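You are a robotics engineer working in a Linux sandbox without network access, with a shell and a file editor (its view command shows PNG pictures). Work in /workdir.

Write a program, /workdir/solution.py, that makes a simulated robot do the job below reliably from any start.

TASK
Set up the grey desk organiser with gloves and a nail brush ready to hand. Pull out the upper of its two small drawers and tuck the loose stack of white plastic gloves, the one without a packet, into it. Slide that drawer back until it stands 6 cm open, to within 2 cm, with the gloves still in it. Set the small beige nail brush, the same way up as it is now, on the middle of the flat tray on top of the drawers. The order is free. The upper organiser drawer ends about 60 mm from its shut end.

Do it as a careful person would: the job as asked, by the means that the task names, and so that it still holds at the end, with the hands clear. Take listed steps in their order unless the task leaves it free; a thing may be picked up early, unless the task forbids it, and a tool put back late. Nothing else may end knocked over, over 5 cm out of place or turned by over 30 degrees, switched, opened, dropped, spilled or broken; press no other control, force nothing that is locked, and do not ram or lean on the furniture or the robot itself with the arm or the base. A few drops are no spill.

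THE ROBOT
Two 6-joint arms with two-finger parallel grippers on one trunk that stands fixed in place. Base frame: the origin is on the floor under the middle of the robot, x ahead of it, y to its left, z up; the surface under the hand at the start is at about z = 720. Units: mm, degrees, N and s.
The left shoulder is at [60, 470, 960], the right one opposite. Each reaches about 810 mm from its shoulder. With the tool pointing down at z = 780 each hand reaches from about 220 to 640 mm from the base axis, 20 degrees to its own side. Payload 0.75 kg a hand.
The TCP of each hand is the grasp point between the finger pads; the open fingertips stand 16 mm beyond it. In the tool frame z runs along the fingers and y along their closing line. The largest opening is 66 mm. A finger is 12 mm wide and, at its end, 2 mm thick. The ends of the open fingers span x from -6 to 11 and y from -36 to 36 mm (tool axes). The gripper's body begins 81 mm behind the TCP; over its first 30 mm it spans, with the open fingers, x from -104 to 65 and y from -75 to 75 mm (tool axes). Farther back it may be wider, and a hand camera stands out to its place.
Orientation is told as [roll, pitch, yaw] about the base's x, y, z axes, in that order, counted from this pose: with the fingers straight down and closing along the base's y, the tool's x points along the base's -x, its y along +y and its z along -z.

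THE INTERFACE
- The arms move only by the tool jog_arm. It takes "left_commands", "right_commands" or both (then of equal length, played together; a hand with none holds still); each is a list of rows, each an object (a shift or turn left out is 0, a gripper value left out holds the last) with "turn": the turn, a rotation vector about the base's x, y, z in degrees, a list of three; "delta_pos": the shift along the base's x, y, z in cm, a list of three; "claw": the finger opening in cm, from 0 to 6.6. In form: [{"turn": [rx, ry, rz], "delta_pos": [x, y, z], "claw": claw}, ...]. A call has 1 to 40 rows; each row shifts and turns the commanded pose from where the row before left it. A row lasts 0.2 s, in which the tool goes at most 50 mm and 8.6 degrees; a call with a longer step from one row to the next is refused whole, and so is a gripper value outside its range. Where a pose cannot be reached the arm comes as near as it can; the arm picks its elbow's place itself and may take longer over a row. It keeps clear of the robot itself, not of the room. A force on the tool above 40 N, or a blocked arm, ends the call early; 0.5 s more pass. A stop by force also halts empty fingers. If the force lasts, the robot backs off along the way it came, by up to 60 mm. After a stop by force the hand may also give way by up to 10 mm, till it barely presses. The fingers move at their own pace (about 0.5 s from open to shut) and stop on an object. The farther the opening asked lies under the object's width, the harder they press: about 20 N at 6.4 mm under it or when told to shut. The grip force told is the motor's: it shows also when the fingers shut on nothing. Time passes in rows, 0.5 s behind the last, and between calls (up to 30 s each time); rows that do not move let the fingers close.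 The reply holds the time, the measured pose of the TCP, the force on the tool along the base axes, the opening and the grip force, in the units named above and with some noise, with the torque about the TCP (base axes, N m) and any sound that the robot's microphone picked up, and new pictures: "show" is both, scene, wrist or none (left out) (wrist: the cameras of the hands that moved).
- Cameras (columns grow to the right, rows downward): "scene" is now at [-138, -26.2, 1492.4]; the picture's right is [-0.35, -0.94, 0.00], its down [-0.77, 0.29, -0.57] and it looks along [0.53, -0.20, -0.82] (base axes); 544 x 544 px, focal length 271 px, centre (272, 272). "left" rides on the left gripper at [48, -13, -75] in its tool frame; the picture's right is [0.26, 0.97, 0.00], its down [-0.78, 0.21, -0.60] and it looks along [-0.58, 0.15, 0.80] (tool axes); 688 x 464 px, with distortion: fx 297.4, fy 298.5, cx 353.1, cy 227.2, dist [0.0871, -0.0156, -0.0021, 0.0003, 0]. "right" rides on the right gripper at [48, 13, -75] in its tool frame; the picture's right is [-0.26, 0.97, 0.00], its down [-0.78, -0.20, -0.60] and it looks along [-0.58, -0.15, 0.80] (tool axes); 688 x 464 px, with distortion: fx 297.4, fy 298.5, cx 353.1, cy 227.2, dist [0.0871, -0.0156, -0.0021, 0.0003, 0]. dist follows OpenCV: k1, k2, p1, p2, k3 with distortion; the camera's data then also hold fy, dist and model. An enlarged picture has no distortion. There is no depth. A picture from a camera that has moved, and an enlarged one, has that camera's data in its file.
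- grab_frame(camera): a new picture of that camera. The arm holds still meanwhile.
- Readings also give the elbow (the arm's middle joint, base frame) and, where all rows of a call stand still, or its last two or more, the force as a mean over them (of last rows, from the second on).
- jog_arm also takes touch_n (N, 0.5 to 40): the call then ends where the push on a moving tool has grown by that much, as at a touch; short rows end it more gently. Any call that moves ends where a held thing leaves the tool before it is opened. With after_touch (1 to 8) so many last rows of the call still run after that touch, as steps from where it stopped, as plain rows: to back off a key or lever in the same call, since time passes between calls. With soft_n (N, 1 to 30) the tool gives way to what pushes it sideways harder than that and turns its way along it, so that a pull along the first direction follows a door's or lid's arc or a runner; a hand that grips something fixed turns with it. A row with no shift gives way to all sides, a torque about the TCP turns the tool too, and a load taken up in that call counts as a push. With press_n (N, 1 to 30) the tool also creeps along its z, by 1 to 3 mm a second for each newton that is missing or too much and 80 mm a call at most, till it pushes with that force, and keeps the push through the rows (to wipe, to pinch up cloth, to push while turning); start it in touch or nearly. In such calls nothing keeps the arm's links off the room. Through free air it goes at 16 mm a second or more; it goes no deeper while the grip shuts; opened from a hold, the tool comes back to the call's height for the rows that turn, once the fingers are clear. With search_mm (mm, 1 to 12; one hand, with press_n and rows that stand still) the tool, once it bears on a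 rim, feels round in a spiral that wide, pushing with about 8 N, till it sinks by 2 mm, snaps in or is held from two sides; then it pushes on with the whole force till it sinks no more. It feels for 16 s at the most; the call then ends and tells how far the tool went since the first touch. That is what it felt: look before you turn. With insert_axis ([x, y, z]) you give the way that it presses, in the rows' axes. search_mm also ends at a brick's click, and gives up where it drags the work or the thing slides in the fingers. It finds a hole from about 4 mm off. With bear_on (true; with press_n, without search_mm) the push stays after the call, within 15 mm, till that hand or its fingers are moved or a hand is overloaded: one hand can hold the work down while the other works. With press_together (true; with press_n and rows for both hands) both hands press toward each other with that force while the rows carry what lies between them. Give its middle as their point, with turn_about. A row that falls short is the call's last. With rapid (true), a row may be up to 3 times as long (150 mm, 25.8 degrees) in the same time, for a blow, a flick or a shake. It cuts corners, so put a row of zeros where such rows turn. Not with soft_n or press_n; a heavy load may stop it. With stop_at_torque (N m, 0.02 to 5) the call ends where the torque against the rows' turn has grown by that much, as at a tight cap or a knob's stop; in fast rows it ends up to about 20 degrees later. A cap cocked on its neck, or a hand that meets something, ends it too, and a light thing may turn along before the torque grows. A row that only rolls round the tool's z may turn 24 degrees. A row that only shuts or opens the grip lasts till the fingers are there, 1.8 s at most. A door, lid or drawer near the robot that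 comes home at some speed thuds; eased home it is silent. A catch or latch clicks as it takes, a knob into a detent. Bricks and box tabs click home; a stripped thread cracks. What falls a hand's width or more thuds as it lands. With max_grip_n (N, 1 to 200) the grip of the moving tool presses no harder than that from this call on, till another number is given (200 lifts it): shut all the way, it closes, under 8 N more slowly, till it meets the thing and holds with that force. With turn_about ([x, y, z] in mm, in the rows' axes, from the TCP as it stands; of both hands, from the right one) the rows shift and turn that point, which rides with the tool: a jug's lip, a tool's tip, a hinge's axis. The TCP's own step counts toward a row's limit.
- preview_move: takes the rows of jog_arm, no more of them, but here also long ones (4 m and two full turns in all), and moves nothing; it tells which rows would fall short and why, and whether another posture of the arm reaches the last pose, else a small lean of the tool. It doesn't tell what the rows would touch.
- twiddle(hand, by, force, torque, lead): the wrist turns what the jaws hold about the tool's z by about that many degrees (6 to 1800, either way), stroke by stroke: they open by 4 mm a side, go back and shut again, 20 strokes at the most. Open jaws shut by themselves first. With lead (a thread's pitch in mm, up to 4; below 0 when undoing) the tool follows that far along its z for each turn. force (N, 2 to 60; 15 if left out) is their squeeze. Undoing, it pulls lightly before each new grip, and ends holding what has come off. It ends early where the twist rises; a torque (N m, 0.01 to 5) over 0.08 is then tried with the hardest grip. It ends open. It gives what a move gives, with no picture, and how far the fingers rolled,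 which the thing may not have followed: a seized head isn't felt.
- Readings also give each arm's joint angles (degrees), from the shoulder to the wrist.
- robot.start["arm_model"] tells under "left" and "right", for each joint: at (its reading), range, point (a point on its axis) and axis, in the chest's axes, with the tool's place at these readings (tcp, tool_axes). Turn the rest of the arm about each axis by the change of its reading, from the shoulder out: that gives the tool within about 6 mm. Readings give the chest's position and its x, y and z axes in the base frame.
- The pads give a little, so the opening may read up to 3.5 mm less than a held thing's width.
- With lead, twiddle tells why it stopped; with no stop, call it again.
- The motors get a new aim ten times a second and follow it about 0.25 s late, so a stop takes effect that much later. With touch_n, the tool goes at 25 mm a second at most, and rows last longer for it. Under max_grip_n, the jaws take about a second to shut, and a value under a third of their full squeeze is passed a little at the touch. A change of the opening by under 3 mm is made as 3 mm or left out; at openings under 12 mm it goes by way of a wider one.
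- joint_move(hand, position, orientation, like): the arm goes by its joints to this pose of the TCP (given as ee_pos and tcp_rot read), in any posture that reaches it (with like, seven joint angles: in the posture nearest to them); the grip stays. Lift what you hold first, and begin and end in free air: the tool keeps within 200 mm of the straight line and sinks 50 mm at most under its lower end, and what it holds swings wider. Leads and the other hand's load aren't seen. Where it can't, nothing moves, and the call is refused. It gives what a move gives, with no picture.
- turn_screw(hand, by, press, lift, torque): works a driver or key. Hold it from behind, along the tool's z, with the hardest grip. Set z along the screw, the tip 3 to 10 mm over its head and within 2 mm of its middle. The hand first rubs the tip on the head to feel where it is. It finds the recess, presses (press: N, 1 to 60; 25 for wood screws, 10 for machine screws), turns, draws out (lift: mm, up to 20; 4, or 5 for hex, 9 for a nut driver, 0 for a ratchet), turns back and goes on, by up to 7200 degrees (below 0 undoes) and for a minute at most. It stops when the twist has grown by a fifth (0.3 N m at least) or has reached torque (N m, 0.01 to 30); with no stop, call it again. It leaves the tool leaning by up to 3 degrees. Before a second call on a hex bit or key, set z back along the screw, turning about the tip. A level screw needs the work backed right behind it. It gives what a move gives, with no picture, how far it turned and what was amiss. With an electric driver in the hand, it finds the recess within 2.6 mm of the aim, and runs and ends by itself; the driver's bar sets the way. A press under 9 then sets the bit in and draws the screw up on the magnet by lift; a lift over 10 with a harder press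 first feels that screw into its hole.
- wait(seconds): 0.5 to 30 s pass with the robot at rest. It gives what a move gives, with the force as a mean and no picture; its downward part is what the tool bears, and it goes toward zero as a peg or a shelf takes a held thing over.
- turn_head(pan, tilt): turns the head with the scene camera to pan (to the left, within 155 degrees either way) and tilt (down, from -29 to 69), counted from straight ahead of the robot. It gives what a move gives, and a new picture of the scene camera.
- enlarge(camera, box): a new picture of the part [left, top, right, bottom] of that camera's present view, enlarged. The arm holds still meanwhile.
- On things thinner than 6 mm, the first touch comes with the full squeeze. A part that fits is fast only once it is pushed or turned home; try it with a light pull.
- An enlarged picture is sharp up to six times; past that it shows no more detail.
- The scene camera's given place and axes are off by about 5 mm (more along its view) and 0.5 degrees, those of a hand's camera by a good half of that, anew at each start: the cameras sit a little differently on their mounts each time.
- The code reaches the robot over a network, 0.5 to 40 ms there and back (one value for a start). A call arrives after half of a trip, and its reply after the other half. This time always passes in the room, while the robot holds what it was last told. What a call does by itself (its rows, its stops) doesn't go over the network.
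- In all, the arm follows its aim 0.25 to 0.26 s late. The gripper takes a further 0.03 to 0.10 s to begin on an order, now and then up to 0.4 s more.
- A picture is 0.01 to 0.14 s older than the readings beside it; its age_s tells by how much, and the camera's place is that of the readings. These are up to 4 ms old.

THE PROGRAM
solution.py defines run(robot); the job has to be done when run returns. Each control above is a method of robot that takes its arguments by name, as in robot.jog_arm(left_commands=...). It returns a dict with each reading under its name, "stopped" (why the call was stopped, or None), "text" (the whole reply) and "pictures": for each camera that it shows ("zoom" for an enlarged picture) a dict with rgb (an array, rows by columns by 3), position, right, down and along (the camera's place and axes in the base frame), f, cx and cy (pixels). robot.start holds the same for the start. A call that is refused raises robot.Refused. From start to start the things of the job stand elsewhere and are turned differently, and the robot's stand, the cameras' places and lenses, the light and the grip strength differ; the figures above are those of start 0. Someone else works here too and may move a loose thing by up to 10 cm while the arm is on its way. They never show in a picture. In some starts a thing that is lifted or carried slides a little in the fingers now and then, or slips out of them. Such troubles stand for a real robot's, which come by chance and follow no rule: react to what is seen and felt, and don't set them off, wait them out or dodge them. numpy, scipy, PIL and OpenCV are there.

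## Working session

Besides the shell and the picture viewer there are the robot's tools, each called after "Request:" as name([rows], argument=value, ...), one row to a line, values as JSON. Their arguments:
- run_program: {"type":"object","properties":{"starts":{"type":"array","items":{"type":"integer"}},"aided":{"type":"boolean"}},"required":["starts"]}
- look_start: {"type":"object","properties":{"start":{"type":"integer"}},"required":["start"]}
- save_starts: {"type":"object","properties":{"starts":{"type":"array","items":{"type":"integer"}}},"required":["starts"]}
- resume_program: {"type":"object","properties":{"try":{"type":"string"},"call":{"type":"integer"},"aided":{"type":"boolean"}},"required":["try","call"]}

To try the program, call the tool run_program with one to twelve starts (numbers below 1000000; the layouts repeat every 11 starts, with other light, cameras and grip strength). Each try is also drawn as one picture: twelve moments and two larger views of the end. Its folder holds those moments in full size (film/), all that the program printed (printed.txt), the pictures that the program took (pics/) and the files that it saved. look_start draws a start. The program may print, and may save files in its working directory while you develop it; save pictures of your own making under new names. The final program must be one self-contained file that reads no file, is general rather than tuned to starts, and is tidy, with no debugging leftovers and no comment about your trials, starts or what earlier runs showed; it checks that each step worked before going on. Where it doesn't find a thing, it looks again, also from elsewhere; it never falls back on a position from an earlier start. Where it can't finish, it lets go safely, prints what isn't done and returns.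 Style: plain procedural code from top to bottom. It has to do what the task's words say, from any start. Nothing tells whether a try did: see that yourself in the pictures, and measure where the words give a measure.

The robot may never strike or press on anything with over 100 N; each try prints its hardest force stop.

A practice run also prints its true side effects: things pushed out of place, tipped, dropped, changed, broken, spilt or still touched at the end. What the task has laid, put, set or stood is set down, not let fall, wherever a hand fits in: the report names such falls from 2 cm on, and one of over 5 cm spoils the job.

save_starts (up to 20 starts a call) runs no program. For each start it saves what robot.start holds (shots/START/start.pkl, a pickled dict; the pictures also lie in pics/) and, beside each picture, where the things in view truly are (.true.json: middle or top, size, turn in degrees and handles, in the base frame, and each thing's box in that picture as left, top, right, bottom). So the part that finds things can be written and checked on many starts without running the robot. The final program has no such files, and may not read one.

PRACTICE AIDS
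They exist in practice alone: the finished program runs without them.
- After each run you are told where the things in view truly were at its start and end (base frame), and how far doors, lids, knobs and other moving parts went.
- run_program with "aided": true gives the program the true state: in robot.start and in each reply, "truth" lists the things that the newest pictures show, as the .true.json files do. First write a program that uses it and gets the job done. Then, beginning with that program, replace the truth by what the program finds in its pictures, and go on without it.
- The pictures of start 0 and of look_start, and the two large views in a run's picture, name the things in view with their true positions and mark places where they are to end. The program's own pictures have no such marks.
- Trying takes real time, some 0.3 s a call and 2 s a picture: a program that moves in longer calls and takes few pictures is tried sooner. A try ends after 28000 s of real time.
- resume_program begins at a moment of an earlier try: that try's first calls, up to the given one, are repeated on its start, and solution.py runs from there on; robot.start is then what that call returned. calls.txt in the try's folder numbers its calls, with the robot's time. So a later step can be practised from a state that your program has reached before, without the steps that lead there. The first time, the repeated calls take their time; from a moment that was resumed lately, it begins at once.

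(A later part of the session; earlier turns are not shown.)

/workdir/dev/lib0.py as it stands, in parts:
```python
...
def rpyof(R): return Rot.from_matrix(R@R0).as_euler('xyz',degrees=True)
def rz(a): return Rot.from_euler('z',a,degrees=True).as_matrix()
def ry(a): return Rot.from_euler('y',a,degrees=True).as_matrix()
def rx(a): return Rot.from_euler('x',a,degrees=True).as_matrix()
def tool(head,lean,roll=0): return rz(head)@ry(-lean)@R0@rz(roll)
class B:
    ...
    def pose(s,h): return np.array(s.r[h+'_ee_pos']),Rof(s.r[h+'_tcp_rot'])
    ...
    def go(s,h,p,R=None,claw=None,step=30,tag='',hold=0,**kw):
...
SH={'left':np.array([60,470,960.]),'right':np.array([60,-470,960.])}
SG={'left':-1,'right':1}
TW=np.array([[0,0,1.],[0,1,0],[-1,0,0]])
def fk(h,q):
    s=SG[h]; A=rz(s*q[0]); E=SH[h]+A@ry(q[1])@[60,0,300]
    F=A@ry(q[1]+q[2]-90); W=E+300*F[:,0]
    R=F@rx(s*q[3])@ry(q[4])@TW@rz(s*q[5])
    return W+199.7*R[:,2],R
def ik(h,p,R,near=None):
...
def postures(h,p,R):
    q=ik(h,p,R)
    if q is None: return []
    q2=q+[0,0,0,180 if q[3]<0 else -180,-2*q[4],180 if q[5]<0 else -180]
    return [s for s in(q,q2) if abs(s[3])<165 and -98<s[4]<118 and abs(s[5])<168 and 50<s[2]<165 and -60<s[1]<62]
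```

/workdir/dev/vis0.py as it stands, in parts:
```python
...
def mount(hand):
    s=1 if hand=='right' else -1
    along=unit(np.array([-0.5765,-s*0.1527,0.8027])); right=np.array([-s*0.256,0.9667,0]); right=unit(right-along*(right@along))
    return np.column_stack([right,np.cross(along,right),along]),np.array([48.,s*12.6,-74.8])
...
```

```bash
cd /workdir; cat dev/vis0.py dev/vis1.py
```

```text
import numpy as np, cv2
from scipy.spatial.transform import Rotation as Rot
from scipy.ndimage import map_coordinates
def unit(v): return v/np.linalg.norm(v,axis=-1,keepdims=True)
class View(dict): pass
def make_view(pic):
    rgb=pic['rgb']; K=np.array([[pic['f'],0,pic['cx']],[0,pic.get('fy',pic['f']),pic['cy']],[0,0,1.]])
    if 'dist' in pic and np.any(pic['dist']):
        rgb=cv2.undistort(rgb,K,np.array(pic['dist'],float))
    R=np.column_stack([pic['right'],pic['down'],pic['along']]); U,_,V=np.linalg.svd(R)
    return dict(rgb=rgb,grey=rgb.astype(np.float32).mean(2),K=K,R=U@V,C=np.array(pic['position'],float))
def project(K,R,C,P):
    X=(P-C)@R
    z=np.maximum(X[...,2:],1e-3)
    return X[...,:2]/z*[K[0,0],K[1,1]]+K[:2,2]
def rays(K,R,px):
    px=np.asarray(px,float)
    return np.concatenate([(px-K[:2,2])/[K[0,0],K[1,1]],np.ones(px.shape[:-1]+(1,))],-1)@R.T
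PAR=dict(kn_u=17.,kn_w=55.5,rf_w=45.5,fw=45.,d1u=52.,d1w=52.,d2u=109.,d2w=81.,db=56.5,lip_u=-5.,lip_t=101.,lip_b=98.,dv=48.5,du=0.,rim_b=103.5,dz=50.5,tray=106.)
def model(op=0.,P=PAR):
    g=P
    o=-op
    boxes=[((0,-55,0),(184,-52,113)),((0,52,0),(184,55,113)),((181,-231,0),(184,55,113)),((0,-231,0),(184,55,3)),
           ((0,-52,g['rim_b']),(184,52,g['tray'])),((0,-52,g['tray']),(3,52,113)),((0,-231,0),(3,-55,g['fw'])),
           ((g['d1u'],-228,0),(g['d1u']+2,-55,g['d1w'])),((g['d2u'],-228,0),(g['d2u']+2,-55,g['d2w'])),
           ((0,-231,0),(184,-228,g['rf_w'])),((g['kn_u'],-231,0),(184,-228,g['kn_w'])),((60,-231,0),(184,-228,70)),((100,-231,0),(184,-228,84)),((140,-231,0),(184,-228,98)),
           ((g['du']+o,-g['dv'],g['db']),(176+o,g['dv'],g['lip_t'])),((g['du'],-g['dv'],g['db']-g['dz']),(176,g['dv'],g['lip_t']-g['dz'])),
           ((g['lip_u']+o,-g['dv'],g['lip_b']),(1+o,g['dv'],g['lip_t'])),((g['lip_u'],-g['dv'],g['lip_b']-g['dz']),(1,g['dv'],g['lip_t']-g['dz']))]
    E=[((0,-231,0),(0,55,0)),((0,55,0),(184,55,0)),((0,-231,0),(184,-231,0)),((0,55,0),(0,55,113)),((0,-231,0),(0,-231,g['rf_w'])),
       ((0,55,113),(184,55,113)),((184,-231,113),(184,55,113)),((184,55,0),(184,55,113)),((184,-231,0),(184,-231,113)),
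       ((0,-231,g['rf_w']),(g['kn_u'],-231,g['kn_w'])),((g['kn_u'],-231,g['kn_w']),(184,-231,113)),
       ((0,-55,113),(0,55,113)),((0,-55,113),(184,-55,113)),((0,-55,g['fw']),(0,-55,113)),
       ((3,-228,g['fw']),(3,-55,g['fw'])),((g['d1u']+2,-228,g['d1w']),(g['d1u']+2,-55,g['d1w'])),((g['d2u']+2,-228,g['d2w']),(g['d2u']+2,-55,g['d2w'])),
       ((g['du']+o,-45,g['db']),(g['du']+o,45,g['db']))]
    return np.array(boxes,float),np.array(E,float)
def first_hit(boxes,C,D):
    inv=1/np.where(np.abs(D)<1e-9,1e-9,D)
    a=(boxes[None,:,0]-C)*inv[:,None]; b=(boxes[None,:,1]-C)*inv[:,None]
    near=np.minimum(a,b).max(2); far=np.maximum(a,b).min(2)
    return np.where((near<far)&(near>0),near,np.inf).min(1)
def samples(view,R,C,mdl,mask=None,spacing=7):
    boxes,E=mdl; K=view['K']; H,W=view['grey'].shape
    n=np.maximum(3,(np.linalg.norm(E[:,1]-E[:,0],axis=1)/1.0).astype(int))
    idx=np.repeat(np.arange(len(E)),n); t=np.concatenate([(np.arange(k)+.5)/k for k in n])
    P=E[idx,0]+t[:,None]*(E[idx,1]-E[idx,0]); T=unit(E[idx,1]-E[idx,0])
    px=project(K,R,C,P); d=project(K,R,C,P+.5*T)-px
    L=np.linalg.norm(d,axis=1)*2
    ok=((P-C)@R[:,2]>20)&(px[:,0]>6)&(px[:,0]<W-7)&(px[:,1]>6)&(px[:,1]<H-7)&(t*n[idx]>2)&((1-t)*n[idx]>2)
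    cum=np.floor(np.cumsum(np.where(ok,np.minimum(L,spacing),0))/spacing); ok&=np.r_[True,np.diff(cum)>0]
    P,px,d,idx,t=P[ok],px[ok],d[ok],idx[ok],t[ok]
    N=unit(np.c_[-d[:,1],d[:,0]])
    dist=np.linalg.norm(P-C,axis=1)
    ok=first_hit(boxes,C,unit(P-C))>dist-1.0
    if mask is not None: ok&=~mask[px[:,1].astype(int),px[:,0].astype(int)]
    P,px,N,idx,dist,t=P[ok],px[ok],N[ok],idx[ok],dist[ok],t[ok]
    pol=np.zeros(len(P))
    off=(2.0*K[0,0]/dist)[:,None]
    for s in(1,-1):
        D=unit(rays(K,R,px+s*off*N)); free=np.isinf(first_hit(boxes,C,D))
        G=C+D*(-C[2]/np.minimum(D[:,2],-1e-3))[:,None]
        pol-=s*(free&(G[:,0]<215)&(np.abs(G[:,1])<600))
    return P,N,pol,idx,t
def gradients(view,sigma):
    key=('grad',sigma)
    if key not in view:
        g=cv2.GaussianBlur(np.sqrt(view['grey']+4),(0,0),sigma)
        view[key]=(cv2.Sobel(g,cv2.CV_32F,1,0)*sigma/8,cv2.Sobel(g,cv2.CV_32F,0,1)*sigma/8)
    return view[key]
def lookup(img,px):
    sh=px.shape[:-1]
    return map_coordinates(img,[px[...,1].ravel(),px[...,0].ravel()],order=1,cval=0).reshape(sh)
def strength(view,sigma,px,N,pol):
    gx,gy=gradients(view,sigma); a,b=lookup(gx,px),lookup(gy,px)
    along=a*N[...,0]+b*N[...,1]; across=np.abs(b*N[...,0]-a*N[...,1])
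    return np.where(pol==0,np.abs(along),along*pol)-1.5*across
def nearest_edges(view,sigma,px,N,pol,reach):
    s=np.arange(-reach,reach+.01,.5)
    S=strength(view,sigma,px[:,None]+s[None,:,None]*N[:,None],N[:,None],pol[:,None])
    peak=np.zeros_like(S,bool); peak[:,1:-1]=(S[:,1:-1]>=S[:,:-2])&(S[:,1:-1]>S[:,2:])&(S[:,1:-1]>0.06)
    val=np.where(peak,S*np.exp(-.5*(s/(.6*reach))**2),0); k=np.clip(val.argmax(1),1,len(s)-2); i=np.arange(len(px))
    l,m,r=S[i,k-1],S[i,k],S[i,k+1]
    off=s[k]+.5*np.clip(.5*(l-r)/np.minimum(l-2*m+r,-1e-6),-1,1)
    return off,np.where(val.max(1)>0,np.clip(m/.6,0,1),0)
def coarse(view,R,C,mdl,mask,deg):
    K=view['K']; P,N,pol,idx,t=samples(view,R,C,mdl,mask,14)
    if len(P)<10: return R
    best=np.zeros(3)
    for span,step,sigma in((deg,1.,3.),(1.,.4,2.)):
        a=np.arange(-span,span+.01,step); c=np.arange(-span,span+.01,step*2 if span>1 else step)
        G=np.stack(np.meshgrid(a,a,c),-1).reshape(-1,3)+best
        Rs=R@Rot.from_rotvec(G,degrees=True).as_matrix()
        X=np.einsum('nj,kji->kni',P-C,Rs); px=X[...,:2]/np.maximum(X[...,2:],1)*[K[0,0],K[1,1]]+K[:2,2]
        S=np.clip(strength(view,sigma,px,N[None],pol[None]),0,np.where(pol==0,.35,.8))
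        if mask is not None: S=np.where(mask[np.clip(px[...,1],0,mask.shape[0]-1).astype(int),np.clip(px[...,0],0,mask.shape[1]-1).astype(int)],.1,S)
        best=G[S.mean(1).argmax()]
    return R@Rot.from_rotvec(best,degrees=True).as_matrix()
def refine(view,R,C,mdl,mask=None,sched=((3.,14),(3.,10),(2.,7),(2.,5),(1.3,3),(1.3,3),(1.3,2)),prior=(15.,6.)):
    K=view['K']; R0,C0=R,C
    for sigma,reach in sched:
        P,N,pol,idx,t=samples(view,R,C,mdl,mask)
        if len(P)<15: return R,C,dict(q=0,n=len(P))
        px=project(K,R,C,P); off,w=nearest_edges(view,sigma,px,N,pol,reach); tgt=(px*N).sum(1)+off
        for it in range(4):
            def res(x): return (project(K,Rot.from_rotvec(x[3:],degrees=True).as_matrix()@R,C+x[:3],P)*N).sum(1)-tgt
            r=res(np.zeros(6)); J=np.stack([(res(e*1e-3)-r)/1e-3 for e in np.eye(6)],1)
            W=w/(1+(r/(reach/4))**2)/(reach/2)**2
            pr=1/np.repeat(prior,3)**2; d0=np.r_[C-C0,Rot.from_matrix(R@R0.T).as_rotvec(degrees=True)]
            Hs=J.T@(J*W[:,None])+np.diag(pr)
            x=-np.linalg.solve(Hs,J.T@(W*r)+pr*d0)
            R=Rot.from_rotvec(x[3:],degrees=True).as_matrix()@R; C=C+x[:3]
    r=res(np.zeros(6)); good=(w>0)&(np.abs(r)<1.2)
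    return R,C,dict(q=good.mean(),qs=good[pol!=0].mean() if (pol!=0).any() else 0,n=len(P),P=P,N=N,pol=pol,idx=idx,t=t,r=r,w=w,tgt=tgt,cov=np.linalg.inv(Hs))
def finger_mask(view,hand,Rt,pt,width):
    m=np.zeros(view['grey'].shape,np.uint8)
    for s in(1,-1):
        y=width/2
        pts=np.array([(x,s*(y+dy),z) for x,dy,z in((-9,-3,19),(10,-3,19),(-9,5,19),(10,5,19),(-16,-3,-45),(24,-3,-45),(-16,34,-45),(24,34,-45))])
        px=project(view['K'],view['R'],view['C'],pt+pts@Rt.T)
        cv2.fillConvexPoly(m,cv2.convexHull(np.clip(px,-4000,4000).astype(np.int32)),1)
    return m>0
def draw(view,R,C,info=None,mdl=None,mask=None,g=.6):
    im=(255*(view['rgb'][...,::-1]/255.)**g).astype(np.uint8).copy()
    if mask is not None: im[mask,0]=120
    if info and 'P' in info:
        for p,r,w,pol in zip(project(view['K'],R,C,info['P']),info['r'],info['w'],info['pol']):
            cv2.circle(im,tuple(int(v) for v in np.round(p*8)),8,(0,0,255) if (w==0 or abs(r)>1.2) else ((0,255,0) if pol else (255,128,0)),-1,cv2.LINE_AA,3)
    return im
def mount(hand):
    s=1 if hand=='right' else -1
    along=unit(np.array([-0.5765,-s*0.1527,0.8027])); right=np.array([-s*0.256,0.9667,0]); right=unit(right-along*(right@along))
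    return np.column_stack([right,np.cross(along,right),along]),np.array([48.,s*12.6,-74.8])
FP=dict(xa=6.,za=16.,xb=-5.,zb=16.,xf=-14.,th=2.,xo=14.,yo=18.)
def finger_points(width,g=FP):
    P=[];T=[];I=[]
    for s in(1,-1):
        y=width/2
        A=np.array([g['xa'],s*y,g['za']]);B=np.array([g['xb'],s*y,g['zb']]);F=np.array([g['xf'],s*y,-30]);A2=A+[0,s*g['th'],0];Q=np.array([g['xo'],s*(y+g['yo']),-15])
        for a,b,n,t0,t1 in((A,B,8,.2,.8),(B,F,20,.05,.95),(A2,Q,16,.05,.8)):
            t=np.linspace(t0,t1,n)[:,None]; P.append(a+t*(b-a)); T.append(np.tile(unit(b-a),(n,1))); I.append(np.tile([2,s*(y+3),-5],(n,1)))
    return np.vstack(P),np.vstack(T),np.vstack(I)
def finger_edges(view,Rm,Cm,width,sigma,reach,g=FP):
    K=view['K']; P,T,I=finger_points(width,g)
    px=project(K,Rm,Cm,P); d=project(K,Rm,Cm,P+T)-px; N=unit(np.c_[-d[:,1],d[:,0]])
    pol=-np.sign(((project(K,Rm,Cm,I)-px)*N).sum(1))
    off,w=nearest_edges(view,sigma,px,N,pol,reach)
    return P,N,(px*N).sum(1)+off,w
def fit_mount(view,hand,width,g=FP):
    Rm,C0=mount(hand); K=view['K']; C=C0.copy()
    for sigma,reach in((2.,16),(2.,10),(2.,6),(1.3,4),(1.3,3)):
        P,N,tgt,w=finger_edges(view,Rm,C,width,sigma,reach,g)
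        for it in range(4):
            res=lambda c:(project(K,Rm,c,P)*N).sum(1)-tgt
            r=res(C); J=np.stack([(res(C+e*1e-3)-r)/1e-3 for e in np.eye(3)],1); W=w/(1+(r/(reach/4))**2)
            C=C-np.linalg.solve(J.T@(J*W[:,None])+np.eye(3)/9,J.T@(W*r)+(C-C0)/9)
    return C,(P,N,tgt,w,res(C))
FP.update(xa=9.5,za=14.,xb=-.2,zb=14.1,xf=-9.4,th=1.,xo=15.7,yo=12.7)
def finger_mask(view,hand,Cm,width,grow=4):
    m=np.zeros(view['grey'].shape,np.uint8); Rm=mount(hand)[0]
    for s in(1,-1):
        for part in (((9.5,0,14),(9.5,1.5,14),(-.2,0,14),(-.2,1.5,14),(-16,0,-60),(-16,32,-60),(25,32,-60),(25,0,-60)),((22,0,-22),(22,32,-22),(36,0,-45),(36,32,-45),(10,0,-70),(10,32,-70))):
            pts=np.array(part,float); pts[:,1]=s*(pts[:,1]+width/2)
            cv2.fillConvexPoly(m,cv2.convexHull(np.clip(project(view['K'],Rm,Cm,pts),-4000,4000).astype(np.int32)),1)
    m[view['grey']==0]=1
    return cv2.dilate(m,np.ones((2*grow+1,)*2,np.uint8))>0
from vis0 import *
PAR=dict(rf_w=45.,kn_u=17.,kn_w=54.5,fw=43.5,d1u=51.,d1w=54.5,d2u=107.3,d2w=83.3,db=56.,lip_u=-5.8,lip_t=101.6,lip_b=99.,dv=48.5,lv=48.5,du=0.,rim_b=104.,dz=51.,tray=106.,t=3.,dt=100.8,sub=41.,s1=-113.8,s2=-172.4,tt=3.)
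def model(op=0.,g=PAR):
    t=g['t']; o=g['du']-op; dv=g['dv']; dz=g['dz']; tt=g['tt']
    B=[(0,184,-55,-55+t,0,113),(0,184,55-t,55,0,113),(184-t,184,-231,55,0,113),(0,184,-231,55,0,3),
       (0,184,-53,53,g['rim_b'],g['tray']),(0,t,-53,53,g['tray']-1,113),(0,tt,-230,-54,0,g['fw']),
       (g['d1u'],g['d1u']+tt,-229,-54,0,g['d1w']),(g['d2u'],g['d2u']+tt,-229,-54,0,g['d2w']),
       (1,g['d1u'],g['s1']-tt/2,g['s1']+tt/2,0,g['sub']),(1,g['d1u'],g['s2']-tt/2,g['s2']+tt/2,0,g['sub']),
       (o,o+2,-dv,dv,g['db'],g['dt']),(o,o+176,-dv,2-dv,g['db'],g['dt']),(o,o+176,dv-2,dv,g['db'],g['dt']),(o,o+176,-dv,dv,g['db'],58),
       (g['du'],176,-dv,dv,g['db']-dz,g['dt']-dz),(1,184,-53,53,53.5,56.2),(1,184,-53,53,2,5.2),
       (g['lip_u']-op,o+1,-g['lv'],g['lv'],g['lip_b'],g['lip_t']),(g['lip_u'],g['du']+1,-g['lv'],g['lv'],g['lip_b']-dz,g['lip_t']-dz)]
    S=[b+(b[5],) for b in B]+[(0,g['kn_u'],-231,-231+t,0,g['rf_w'],g['kn_w']),(g['kn_u'],184,-231,-231+t,0,g['kn_w'],113)]
    u0,u1,v0,v1,w0,wa,wb=np.array(S,float).T
    sl=(wb-wa)/(u1-u0); z=0*sl
    normals=np.tile(np.array([(-1,0,0),(1,0,0),(0,-1,0),(0,1,0),(0,0,-1),(0,0,1.)]),(len(S),1,1)); normals[:,5,0]=-sl
    offs=np.c_[-u0,u1,-v0,v1,-w0,wa-sl*u0]
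    V=np.stack([np.c_[u,v,w] for u,top in((u0,wa),(u1,wb)) for v in(v0,v1) for w in(w0,top)],1)
    pairs=[(i,i|b) for i in range(8) for b in(1,2,4) if not i&b]
    return normals,offs,V[:,pairs].reshape(-1,2,3)
def cast(mdl,C,D):
    normals,offs,_=mdl
    den=(D@normals.reshape(-1,3).T).reshape(len(D),-1,6); den=np.where(np.abs(den)<1e-9,1e-9,den)
    t=(offs-normals@C)/den
    ent=np.where(den<0,t,-np.inf); near=ent.max(2); far=np.where(den>0,t,np.inf).min(2)
    near=np.where((near<far)&(near>0),near,np.inf); k=near.argmin(1); i=np.arange(len(D))
    return near[i,k],ent[i,k].argmax(1)
def shade(mdl,C,D):
    t,face=cast(mdl,C,D); free=np.isinf(t)
    u,v,w=(C+D*np.where(free,-C[2]/np.minimum(D[:,2],-1e-3),t)[:,None]).T
    b=np.where(face==5,1.,.72)
    b[(v<-54.9)&(v>-230)&(u>1)&(u<183)&(face!=5)]=.6
    b[(v<-54.9)&(w<4)&(face==5)]=.35
    b[(np.abs(v)<46.1)&(u<1)&(w<59)&(w>57)&(face==5)]=.7
    b[(np.abs(v)<52.5)&(u>2.2)&(w<104.1)]=.25
    return np.where(free,np.where((u<205)&(np.abs(v)<700),0.,np.nan),b)
def samples(view,R,C,mdl,mask=None,spacing=7):
    E=mdl[2]; K=view['K']; H,W=view['grey'].shape
    L=np.linalg.norm(E[:,1]-E[:,0],axis=1); mid=np.linalg.norm(E.mean(1)-C,axis=1)
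    n=np.where(L>8,np.ceil(np.linalg.norm(np.cross(E[:,1]-E[:,0],unit(E.mean(1)-C)),axis=1)*K[0,0]/mid/spacing),0).astype(int)
    idx=np.repeat(np.arange(len(E)),n); t=np.concatenate([(np.arange(k)+.5)/max(k,1) for k in n])
    P=E[idx,0]+t[:,None]*(E[idx,1]-E[idx,0]); px=project(K,R,C,P)
    ok=((P-C)@R[:,2]>20)&(px[:,0]>6)&(px[:,0]<W-7)&(px[:,1]>6)&(px[:,1]<H-7)
    if mask is not None: ok[ok]=~mask[px[ok,1].astype(int),px[ok,0].astype(int)]
    if ok.any(): ok[ok]=cast(mdl,C,unit(P[ok]-C))[0]>np.linalg.norm(P[ok]-C,axis=1)-.3
    P,px,idx,t=P[ok],px[ok],idx[ok],t[ok]
    if not len(P): return P,px,t,idx,t
    d=project(K,R,C,P+unit(E[idx,1]-E[idx,0]))-px; N=unit(np.c_[-d[:,1],d[:,0]])
    off=np.maximum(.6*K[0,0]/np.linalg.norm(P-C,axis=1),.8)[:,None]*N
    a,b=(shade(mdl,C,unit(rays(K,R,px+s*off))) for s in(1,-1))
    c=a-b; ok=(np.abs(c)>.2)|(np.isnan(a)!=np.isnan(b))
    ok[ok]=np.isin(np.arange(ok.sum()),np.unique(np.c_[np.round(px[ok]/3),np.round(np.abs(N[ok,0])*4),np.sign(np.nan_to_num(c[ok])*N[ok].sum(1))],axis=0,return_index=True)[1])
    return P[ok],N[ok],np.nan_to_num(c[ok]),idx[ok],t[ok]
def strength(view,sigma,px,N,c):
    gx,gy=gradients(view,sigma); a,b=lookup(gx,px),lookup(gy,px)
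    along=a*N[...,0]+b*N[...,1]; across=np.abs(b*N[...,0]-a*N[...,1])
    return np.where(c==0,np.abs(along),along*np.sign(c))-1.5*across
import vis0; vis0.strength=strength
def cap(c): return .12+np.abs(c)**2*1.2
def score(view,sigma,px,N,c,mask):
    S=np.clip(strength(view,sigma,px,N,c),0,cap(c))
    out=(px[...,0]<0)|(px[...,1]<0)|(px[...,0]>=mask.shape[1])|(px[...,1]>=mask.shape[0])
    out|=mask[np.clip(px[...,1],0,mask.shape[0]-1).astype(int),np.clip(px[...,0],0,mask.shape[1]-1).astype(int)]
    return np.where(out,.25*cap(c),S).sum(-1)/cap(c).sum(-1)
def search(view,R,C,mdl,mask,deg,mm,keep=4,seed=0):
    """cross-entropy search over 6 dof; returns candidates"""
    K=view['K']; P,N,c,idx,t=samples(view,R,C,mdl,mask,12)
    if len(P)<10: return [(R,C)]
    rng=np.random.default_rng(seed); M=P.mean(0); 
    # parameters: image shift+roll (rotation about camera), orbit about the model's middle (2), zoom
    def poses(G):
        Ro=Rot.from_rotvec(G[:,3:4]*R[:,0]+G[:,4:5]*R[:,1],degrees=True).as_matrix()
        return Ro@R@Rot.from_rotvec(G[:,:3],degrees=True).as_matrix(),M+(Ro@(C-M))*(1+G[:,5:6]/np.linalg.norm(C-M))
    def ev(G,sigma):
        Rs,Cs=poses(G); X=(P[None]-Cs[:,None])@Rs
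        return score(view,sigma,X[...,:2]/np.maximum(X[...,2:],1)*[K[0,0],K[1,1]]+K[:2,2],N[None],c[None],mask)
    ang=np.degrees(mm/np.linalg.norm(C-M)); span=deg+ang
    a=np.arange(-span,span+.01,.9); G=np.zeros((len(a)**2*3,6)); G[:,:3]=np.stack(np.meshgrid(a,a,[-deg/2,0,deg/2]),-1).reshape(-1,3)
    s=ev(G,3.5); sd=np.array([.6,.6,deg/3,ang/2,ang/2,mm/2])
    for sigma,k in((3.5,1),(3.5,.7),(2.,.5),(2.,.35),(2.,.2)):
        top=G[np.argsort(-s)[:25]]; G=np.vstack([top,np.repeat(top,20,0)+rng.normal(size=(500,6))*sd*k]); s=ev(G,sigma)
    order=np.argsort(-s); out=[order[0]]
    for i in order[:120]:
        if len(out)<keep and all(np.abs((G[i]-G[j])/sd).max()>.7 for j in out): out.append(i)
    return list(zip(*poses(G[out])))
def refine(view,R,C,mdl,mask,sched=((2.,7),(2.,5),(1.3,4),(1.3,3),(1.3,2)),prior=(15.,6.)):
    K=view['K']; R0,C0=R,C
    for k,(sigma,reach) in enumerate(sched):
        if k%2==0: P,N,c,idx,t=samples(view,R,C,mdl,mask)
        if len(P)<15: return R,C,dict(q=0,n=len(P),s=0)
        px=project(K,R,C,P); off,w=nearest_edges(view,sigma,px,N,c,reach); tgt=(px*N).sum(1)+off
        w=w*(.3+np.abs(c))
        for it in range(3):
            def res(x): return (project(K,Rot.from_rotvec(x[3:],degrees=True).as_matrix()@R,C+x[:3],P)*N).sum(1)-tgt
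            r=res(np.zeros(6)); J=np.stack([(res(e*1e-3)-r)/1e-3 for e in np.eye(6)],1)
            W=w/(1+(r/(reach/3))**2)/(reach/2)**2
            pr=1/np.repeat(prior,3)**2; d0=np.r_[C-C0,Rot.from_matrix(R@R0.T).as_rotvec(degrees=True)]
            Hs=J.T@(J*W[:,None])+np.diag(pr)
            x=-np.linalg.solve(Hs,J.T@(W*r)+pr*d0)
            R=Rot.from_rotvec(x[3:],degrees=True).as_matrix()@R; C=C+x[:3]
    r=res(np.zeros(6)); good=(w>0)&(np.abs(r)<1.2)
    return R,C,dict(q=good.mean(),s=score(view,1.3,project(K,R,C,P),N,c,mask),n=len(P),P=P,N=N,pol=c,idx=idx,t=t,r=r,w=w,tgt=tgt,cov=np.linalg.inv(Hs))
def fit(view,R,C,mdl,mask,deg=6,mm=14):
    return max((refine(view,r,c,mdl,mask) for r,c in search(view,R,C,mdl,mask,deg,mm)),key=lambda o:o[2]['s'])
```

```bash
cd /workdir; cat dev/fit3.py dev/fit4.py dev/mont.py
```

```text
import sys,time; sys.path.insert(0,'/workdir/dev')
from lib0 import *; from vis1 import *
from scipy.optimize import least_squares
np.set_printoptions(suppress=True,linewidth=200)
out=[]
for s in (3,9,10,14):
    O,A,shots=pickle.load(open(f'runs/010_start{s}/shots.pkl','rb'))
    for hh in('left','right'):
        S=[(r,make_view(p)) for h,r,p in shots if h==hh]
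        Cs=np.array([fit_mount(v,hh,66)[0] for r,v in S]); Cm=np.median(Cs,0); Rm,C0=mount(hh)
        print(s,hh,len(S),(Cm-C0).round(1),np.median(np.abs(Cs-Cm),0).round(2))
        for r,v in S:
            m=finger_mask(v,hh,Cm,66); R,C,i=fit(v,A.T@v['R'],A.T@(v['C']-O),model(),m,7,20)
            if i['n']<30: continue
            Rt=A@R@Rm.T; pt=A@C+O-Rt@Cm
            out.append(dict(s=s,h=hh,q=qof(r,hh),p=np.array(r[hh+'_ee_pos']),Rr=Rof(r[hh+'_tcp_rot']),pt=pt,Rt=Rt,C=A@C+O,Cm=Cm,score=i['s'],n=i['n'],cov=i.get('cov'),A=A))
pickle.dump(out,open('dev/armdata.pkl','wb'))
print(np.sort([round(o['score'],2) for o in out]))
import sys,time; sys.path.insert(0,'/workdir/dev')
from lib0 import *; from vis1 import *
from scipy.optimize import least_squares
np.set_printoptions(suppress=True,linewidth=200,precision=2)
D=[d for d in pickle.load(open('dev/armdata.pkl','rb')) if d['score']>.6]
def frames(h,q):
    s=SG[h]; A=rz(s*q[0]); E=SH[h]+A@ry(q[1])@[60,0,300]; F=A@ry(q[1]+q[2]-90); W=E+300*F[:,0]; G=F@rx(s*q[3]); R=G@ry(q[4])@TW@rz(s*q[5]); p=W+199.7*R[:,2]
    ax=np.array([[0,0,s],A[:,1],A[:,1],s*F[:,0],G[:,1],s*R[:,2]]); pt=np.array([SH[h],SH[h],E,W,W,W])
    return ax,pt,p,R,E,W
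for d in D:
    h=d['h']; d['qr']=ik(h,d['p'],d['Rr'],d['q']); d['qt']=ik(h,d['pt'],d['Rt'],d['q'])
    ax,pt,p,R,E,W=frames(h,d['qr']); g=np.array([0,0,-1.])
    masses=[((SH[h]+E)/2,.8,2),((E+W)/2,.7,3),(W+100*R[:,2],.8,6)]
    d['tau']=np.array([sum(m*np.cross(c-pt[j],g)@ax[j] for c,m,k in masses if j<k)/100 for j in range(6)])
for s in(3,9):
  for h in('left','right'):
    for d in D:
        if d['h']==h and d['s']==s and d['qt'] is not None: print(s,h[0],d['qr'].round(0),(d['qt']-d['qr']).round(1),d['tau'][1:5].round(1),round(d['score'],2))
import sys,cv2,numpy as np
# usage: mont.py out cols gamma scale files...
out=sys.argv[1];cols=int(sys.argv[2]);g=float(sys.argv[3]);sc=float(sys.argv[4]);fs=sys.argv[5:]
ims=[]
for f in fs:
    im=cv2.imread(f); im=(255*(im/255.)**g).astype(np.uint8)
    im=cv2.resize(im,None,fx=sc,fy=sc,interpolation=cv2.INTER_AREA if sc<1 else cv2.INTER_CUBIC)
    p=f.split('/'); cv2.putText(im,(p[-3]+' ' if len(p)>2 else '')+p[-1][:-4],(3,14),0,0.45,(0,255,255),1); ims.append(im)
H=max(i.shape[0] for i in ims);W=max(i.shape[1] for i in ims)
rows=(len(ims)+cols-1)//cols
M=np.zeros((rows*H,cols*W,3),np.uint8)
for k,i in enumerate(ims): M[k//cols*H:k//cols*H+i.shape[0],k%cols*W:k%cols*W+i.shape[1]]=i
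cv2.imwrite(out,M)
```

View /workdir/start0/pics/000_scene.png

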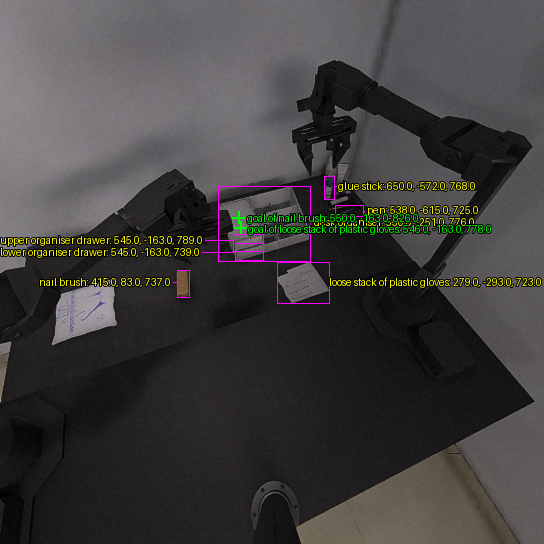

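```bash
cd /workdir; ls shots/0 shots/0/pics; cat shots/0/pics/000_scene.true.json; ls pics runs/010_start3 runs/010_start3/pics | head -60
```

```text
shots/0:
pics
start.pkl

shots/0/pics:
000_left.json
000_left.png
000_left.true.json
000_right.json
000_right.png
000_right.true.json
000_scene.json
000_scene.png
000_scene.true.json
{"time_s": 0.0, "things": [{"name": "upper organiser drawer", "centre": [545.0, -163.0, 789.0], "handles": [[454.0, -163.0, 820.0]], "moves": "slides", "axis": [-1.0, 0.0, 0.0], "now": 0.0, "shut_open": [0.0, 145.0], "box": [233, 234, 263, 251]}, {"name": "loose stack of plastic gloves", "centre": [279.0, -293.0, 723.0], "corners": [[359.0, -349.0, 723.0], [339.0, -218.0, 722.0], [222.0, -226.0, 722.0], [219.0, -359.0, 723.0]], "top_z": 726.0, "own_corners": [[222.0, -226.0, 722.0], [219.0, -359.0, 723.0], [359.0, -349.0, 723.0], [339.0, -218.0, 722.0]], "lies_open": 1.0, "box": [277, 262, 329, 303]}, {"name": "upper drawer", "top": [546.0, -163.0, 778.0], "size": [92.0, 172.0], "yaw": -90.0}, {"name": "nail brush", "centre": [415.0, 83.0, 737.0], "size": [95.0, 36.0, 34.0], "yaw": 172.0, "tilt": 0, "foot_top_z": [720.0, 754.0], "box": [177, 270, 189, 297]}, {"name": "top tray of the organiser", "top": [550.0, -163.0, 826.0], "size": [104.0, 178.0], "yaw": -90.0}, {"name": "desk organiser", "centre": [550.0, -251.0, 776.0], "size": [286.0, 184.0, 113.0], "yaw": -90.0, "tilt": 0, "foot_top_z": [720.0, 833.0], "box": [218, 186, 310, 261]}, {"name": "lower organiser drawer", "centre": [545.0, -163.0, 739.0], "handles": [[454.0, -163.0, 769.0]], "moves": "slides", "axis": [-1.0, 0.0, 0.0], "now": 0.0, "shut_open": [0.0, 145.0], "box": [235, 243, 263, 260]}, {"name": "glue stick", "centre": [650.0, -572.0, 768.0], "size": [25.0, 24.0, 97.0], "yaw":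 -70.0, "tilt": 0, "foot_top_z": [720.0, 817.0], "box": [324, 176, 334, 199]}, {"name": "pen", "centre": [538.0, -615.0, 725.0], "size": [142.0, 12.0, 10.0], "yaw": -84.0, "tilt": 0, "foot_top_z": [720.0, 730.0], "box": [335, 205, 363, 216]}]}pics:

runs/010_start3:
calls.txt
film
film.png
out.txt
pics
printed.txt
shots.pkl
solution.py

runs/010_start3/pics:
000_left.json
000_left.png
000_right.json
000_right.png
000_scene.json
000_scene.png
005_left.json
005_left.png
007_left.json
007_left.png
009_left.json
009_left.png
012_left.json
012_left.png
014_left.json
014_left.png
017_left.json
017_left.png
019_left.json
019_left.png
021_left.json
021_left.png
024_left.json
024_left.png
026_left.json
026_left.png
028_left.json
028_left.png
031_left.json
031_left.png
033_left.json
033_left.png
035_left.json
035_left.png
040_right.json
040_right.png
042_right.json
042_right.png
045_right.json
045_right.png
047_right.json
047_right.png
050_right.json
050_right.png
052_right.json
052_right.png
055_right.json
```

```bash
cd /workdir; cat > dev/fit5.py <<'E'
import sys,time; sys.path.insert(0,'/workdir/dev')
from lib0 import *; from vis1 import *
from scipy.optimize import least_squares
np.set_printoptions(suppress=True,linewidth=200,precision=2)
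D=[d for d in pickle.load(open('dev/armdata.pkl','rb')) if d['score']>.6]
def frames(h,q):
    s=SG[h]; A=rz(s*q[0]); E=SH[h]+A@ry(q[1])@[60,0,300]; F=A@ry(q[1]+q[2]-90); W=E+300*F[:,0]; G=F@rx(s*q[3]); R=G@ry(q[4])@TW@rz(s*q[5]); p=W+199.7*R[:,2]
    ax=np.array([[0,0,s],A[:,1],A[:,1],s*F[:,0],G[:,1],s*R[:,2]]); pt=np.array([SH[h],SH[h],E,W,W,W])
    return ax,pt,p,R,E,W
for d in D:
    h=d['h']; d['qr']=ik(h,d['p'],d['Rr'],d['q'])
    ax,pt,p,R,E,W=frames(h,d['qr']); g=np.array([0,0,-1.])
    masses=[((SH[h]+E)/2,.8,2),((E+W)/2,.7,3),(W+100*R[:,2],.8,6)]
    d['tau']=np.array([sum(m*np.cross(c-pt[j],g)@ax[j] for c,m,k in masses if j<k)/100 for j in range(6)])
for mode in('off','off+grav','off+grav+mount','off+grav+mount+base'):
  print(mode)
  for s in(3,9,10,14):
    for h in('left','right'):
        S=[d for d in D if d['h']==h and d['s']==s]; Rm=mount(h)[0]
        def res(x,raw=False):
            out=[]
            for d in S:
                q=d['qr']+x[:6]
                if 'grav' in mode: q=q+d['tau']*np.r_[0,x[6:10],0]
                p,R=fk(h,q)
                if 'base' in mode: p=p+x[16:19]
                Rc=R@(Rot.from_rotvec(x[10:13],degrees=True).as_matrix() if 'mount' in mode else np.eye(3))@Rm
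                C=p+R@(d['Cm']+(x[13:16] if 'mount' in mode else 0))
                e=np.r_[d['A'].T@(d['C']-C),d['A'].T@Rot.from_matrix(d['Rt']@Rm@Rc.T).as_rotvec(degrees=True)]
                if raw: out.append(np.r_[d['pt']-p,e[3:]]); continue
                L=np.linalg.cholesky(np.linalg.inv(d['cov']*4+np.diag([1,1,1,.04,.04,.04])*.25))
                out.append(L.T@e)
            if raw: return np.array(out)
            return np.r_[np.concatenate(out),x*np.r_[[.1]*10,[1]*3,[.5]*3,[.1]*3]]
        o=least_squares(res,np.zeros(19),loss='soft_l1'); r=res(o.x,True)
        print(s,h[0],len(S),o.x[:6],o.x[6:10] if 'grav' in mode else '',o.x[10:16] if 'mount' in mode else '',o.x[16:] if 'base' in mode else '','cost %.0f'%o.cost,'med',np.median(np.abs(r),0))
E
python dev/fit5.py
```

```text
off
3 l 14 [-0.57  0.28 -0.36  0.69  1.02 -2.51]    cost 58 med [1.78 1.21 1.26 0.07 0.63 0.1 ]
3 r 14 [-1.1   0.16 -0.24  2.08  0.84  3.15]    cost 54 med [1.41 1.51 1.27 0.41 0.46 0.14]
9 l 14 [-0.01 -1.26  1.37  1.92 -2.6   5.35]    cost 48 med [0.93 0.99 1.46 0.15 0.23 0.05]
9 r 14 [-0.4  -0.74  0.94  2.28 -2.08  2.57]    cost 64 med [2.24 0.75 1.01 0.26 0.42 0.15]
10 l 14 [-0.57 -0.19  0.38  1.84 -1.35 -1.01]    cost 43 med [1.12 0.76 1.44 0.28 0.37 0.13]
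10 r 14 [ 0.07 -0.03 -0.03 -0.28  0.05 -3.65]    cost 38 med [0.75 0.79 0.81 0.17 0.39 0.06]
14 l 14 [-0.53  0.32 -0.4   0.62  1.03 -2.67]    cost 62 med [2.16 0.99 1.31 0.12 0.7  0.1 ]
14 r 14 [-1.21  0.73 -0.52  2.28  0.81  3.43]    cost 82 med [2.19 2.19 1.65 0.24 0.25 0.13]
off+grav
3 l 14 [-0.56  1.15 -0.07  0.71  1.09 -2.5 ] [-0.1  -0.11 -0.42 -0.13]   cost 52 med [1.66 1.07 1.5  0.16 0.57 0.08]
3 r 14 [-1.14  0.39 -0.89  2.17  0.83  3.08] [-0.04  0.19 -0.26 -0.08]   cost 52 med [1.34 1.47 1.04 0.44 0.49 0.11]
9 l 14 [-0.01 -1.9   0.89  1.88 -2.57  5.36] [0.08 0.13 0.6  0.36]   cost 37 med [0.87 0.87 1.14 0.27 0.25 0.06]
9 r 14 [-0.33 -1.16  0.17  2.24 -2.1   2.56] [ 0.05  0.26  0.58 -0.27]   cost 54 med [1.59 0.65 0.6  0.24 0.32 0.19]
10 l 14 [-0.56 -0.73  0.45  1.83 -1.34 -0.99] [ 0.07 -0.02  0.22  0.23]   cost 40 med [1.14 0.81 1.08 0.24 0.39 0.18]
10 r 14 [ 0.06 -0.01  0.15 -0.27  0.04 -3.64] [-0.01 -0.06  0.12  0.28]   cost 36 med [0.7  0.8  0.91 0.13 0.4  0.06]
14 l 14 [-0.52  1.   -0.11  0.63  1.08 -2.65] [-0.08 -0.09 -0.47 -0.18]   cost 57 med [1.99 0.86 1.15 0.17 0.74 0.14]
14 r 14 [-1.31  2.09 -2.76  2.5   0.84  3.22] [-0.19  0.61 -0.37  0.08]   cost 71 med [2.12 2.37 0.73 0.25 0.24 0.09]
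off+grav+mount
3 l 14 [-0.5   0.33 -0.04  0.6   0.99 -2.15] [-0.04 -0.03 -0.1   0.07] [-0.09 -0.08  0.22 -1.39 -0.69  2.15]  cost 32 med [2.58 1.5  0.52 0.11 0.65 0.06]
3 r 14 [-1.12 -0.03 -0.44  2.18  0.87  3.17] [-0.05  0.15  0.07  0.01] [ 0.27  0.26 -0.09 -1.37  0.26  2.75]  cost 34 med [2.41 1.38 2.24 0.18 0.58 0.12]
9 l 14 [-0.   -1.99  1.05  1.82 -2.58  5.39] [0.1  0.08 0.59 0.37] [ 0.1  -0.01 -0.02 -0.14 -0.12 -0.12]  cost 36 med [0.95 0.85 1.17 0.24 0.26 0.05]
9 r 14 [-0.25 -1.03  0.59  2.02 -2.06  2.87] [ 0.09  0.04  0.33 -0.3 ] [-0.17 -0.36 -0.07  0.6   0.57 -1.78]  cost 27 med [2.13 0.88 1.37 0.19 0.42 0.07]
10 l 14 [-0.52 -0.5   0.26  1.87 -1.3  -0.58] [ 0.05  0.03 -0.16  0.04] [-0.43 -0.03  0.29 -0.7  -1.3  -0.29]  cost 23 med [1.22 0.56 1.29 0.18 0.29 0.11]
10 r 14 [ 0.1  -0.11  0.03 -0.38  0.11 -3.19] [-0.   -0.01  0.11  0.09] [ 0.09 -0.01 -0.29 -0.42  1.18  0.58]  cost 28 med [1.28 0.87 0.94 0.2  0.4  0.08]
14 l 14 [-0.5   0.37 -0.06  0.62  0.98 -2.39] [-0.06  0.01  0.07  0.1 ] [-0.23  0.11  0.2  -1.75 -0.66  2.68]  cost 39 med [2.97 1.63 0.84 0.15 0.65 0.06]
14 r 14 [-1.08 -0.11 -0.23  2.15  0.88  3.32] [-0.04  0.09  0.11  0.09] [-0.3  -0.02  0.2  -2.42 -1.28  6.84]  cost 30 med [3.79 1.98 5.62 0.21 0.51 0.13]
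off+grav+mount+base
3 l 14 [-0.15 -0.22  0.2   0.64  0.92 -1.81] [0.02 0.05 0.27 0.18] [ 0.08 -0.25  0.13 -0.64 -0.39  0.98] [ 5.84 -0.8   2.97] cost 11 med [1.02 0.94 0.38 0.07 0.14 0.03]
3 r 14 [-0.51 -0.45  0.11  2.2   0.81  3.87] [0.   0.15 0.4  0.18] [ 0.16  0.28 -0.19 -1.08  0.83  0.27] [ 7.66 -1.45  0.95] cost 21 med [0.56 0.97 1.15 0.11 0.22 0.08]
9 l 14 [ 0.05  0.21 -0.21  1.84 -2.53  5.51] [-0.03  0.07  0.21  0.15] [ 0.05  0.    0.06 -0.55 -0.4   1.23] [-3.73  5.17  5.16] cost 28 med [0.88 1.01 1.63 0.23 0.19 0.04]
9 r 14 [-0.66  0.46 -0.22  2.01 -1.97  2.5 ] [-0.01 -0.07  0.04 -0.03] [-0.07 -0.32 -0.09 -0.12  0.51  1.09] [-8.13 -1.94  2.21] cost 12 med [0.63 0.72 0.36 0.16 0.22 0.07]
10 l 14 [-0.54  0.82 -0.33  1.88 -1.31 -0.62] [-0.02  0.04 -0.01  0.07] [-0.27 -0.05  0.17 -0.73 -0.63  0.85] [-1.42  1.3   6.6 ] cost 16 med [1.14 0.78 0.53 0.08 0.3  0.08]
10 r 14 [ 0.32 -0.45  0.26 -0.34  0.12 -3.03] [ 0.04 -0.01  0.23  0.14] [ 0.   -0.03 -0.25 -0.19  1.02 -0.14] [ 3.07 -0.55  0.6 ] cost 25 med [0.75 0.97 0.9  0.21 0.31 0.08]
14 l 14 [-0.15 -0.07  0.17  0.66  0.92 -2.01] [-0.    0.07  0.32  0.16] [-0.06 -0.04  0.12 -0.97 -0.38  1.05] [ 5.9  -0.82  3.19] cost 16 med [1.33 0.8  0.58 0.07 0.13 0.04]
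14 r 14 [-0.57 -0.8   0.31  2.2   0.84  3.91] [0.02 0.14 0.38 0.17] [-0.37  0.01  0.1  -1.93 -0.59  3.53] [ 7.85 -0.13 -0.46] cost 17 med [1.75 1.33 3.54 0.14 0.22 0.07]
```

```bash
cd /workdir; cat > solution.py <<'E'
import sys; sys.path.insert(0,'/workdir/dev')
from lib0 import *
import io,contextlib
def run(robot):
  with open('out.txt','w') as f, contextlib.redirect_stdout(f):
    b=B(robot); D=[]; rng=np.random.default_rng(int(abs(robot.start['left_ee_pos'][1]*10)))
    def jm(h,q):
        p,R=fk(h,q)
        try: b.r=robot.joint_move(hand=h,position=list(map(float,p)),orientation=list(rpyof(R)),like=list(np.insert(q,2,0)))
        except robot.Refused as e: print('refused',e); return False
        b.cmd[h]=(p,R); rec(h,q,'jm'); return True
    def rec(h,q,tag):
        m=ik(h,*b.pose(h),q); D.append((h,tag,q.copy(),m,b.r[h+'_wrist_force'],b.r[h+'_torque'])); print(h,tag,q.round(1),(q-m).round(2),b.r[h+'_wrist_force'],b.r['stopped'])
    def jog(h,q,tag,step=10):
        b.go(h,*fk(h,q),step=step); rec(h,q,tag)
    for h in('left','right'):
        p=[300,-SG[h]*470,1060]; jm(h,ik(h,p,tool(0,0)))
    for h in('left','right'):
        n=0
        while n<7:
            p=np.array([rng.uniform(280,520),-SG[h]*rng.uniform(-50,400),rng.uniform(930,1000)])
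            R=tool(rng.uniform(-90,90),rng.uniform(0,90),rng.uniform(-180,180))
            Q=[q for q in postures(h,p,R) if abs(q[4])>25]
            if not Q: continue
            q=Q[rng.integers(len(Q))]
            if not jm(h,q): continue
            n+=1
            jog(h,q-2.5,'-'); jog(h,q,'+'); jog(h,q+2.5,'+'); jog(h,q,'-')
            if n==1:
                b.r=robot.wait(seconds=3); rec(h,q,'wait')
                for k in range(1,12): jog(h,q+k*.2,'s+')
        p=[300,-SG[h]*470,1060]; jm(h,ik(h,p,tool(0,0)))
    pickle.dump(D,open('D.pkl','wb'))
E
```

```text
(no output)
```

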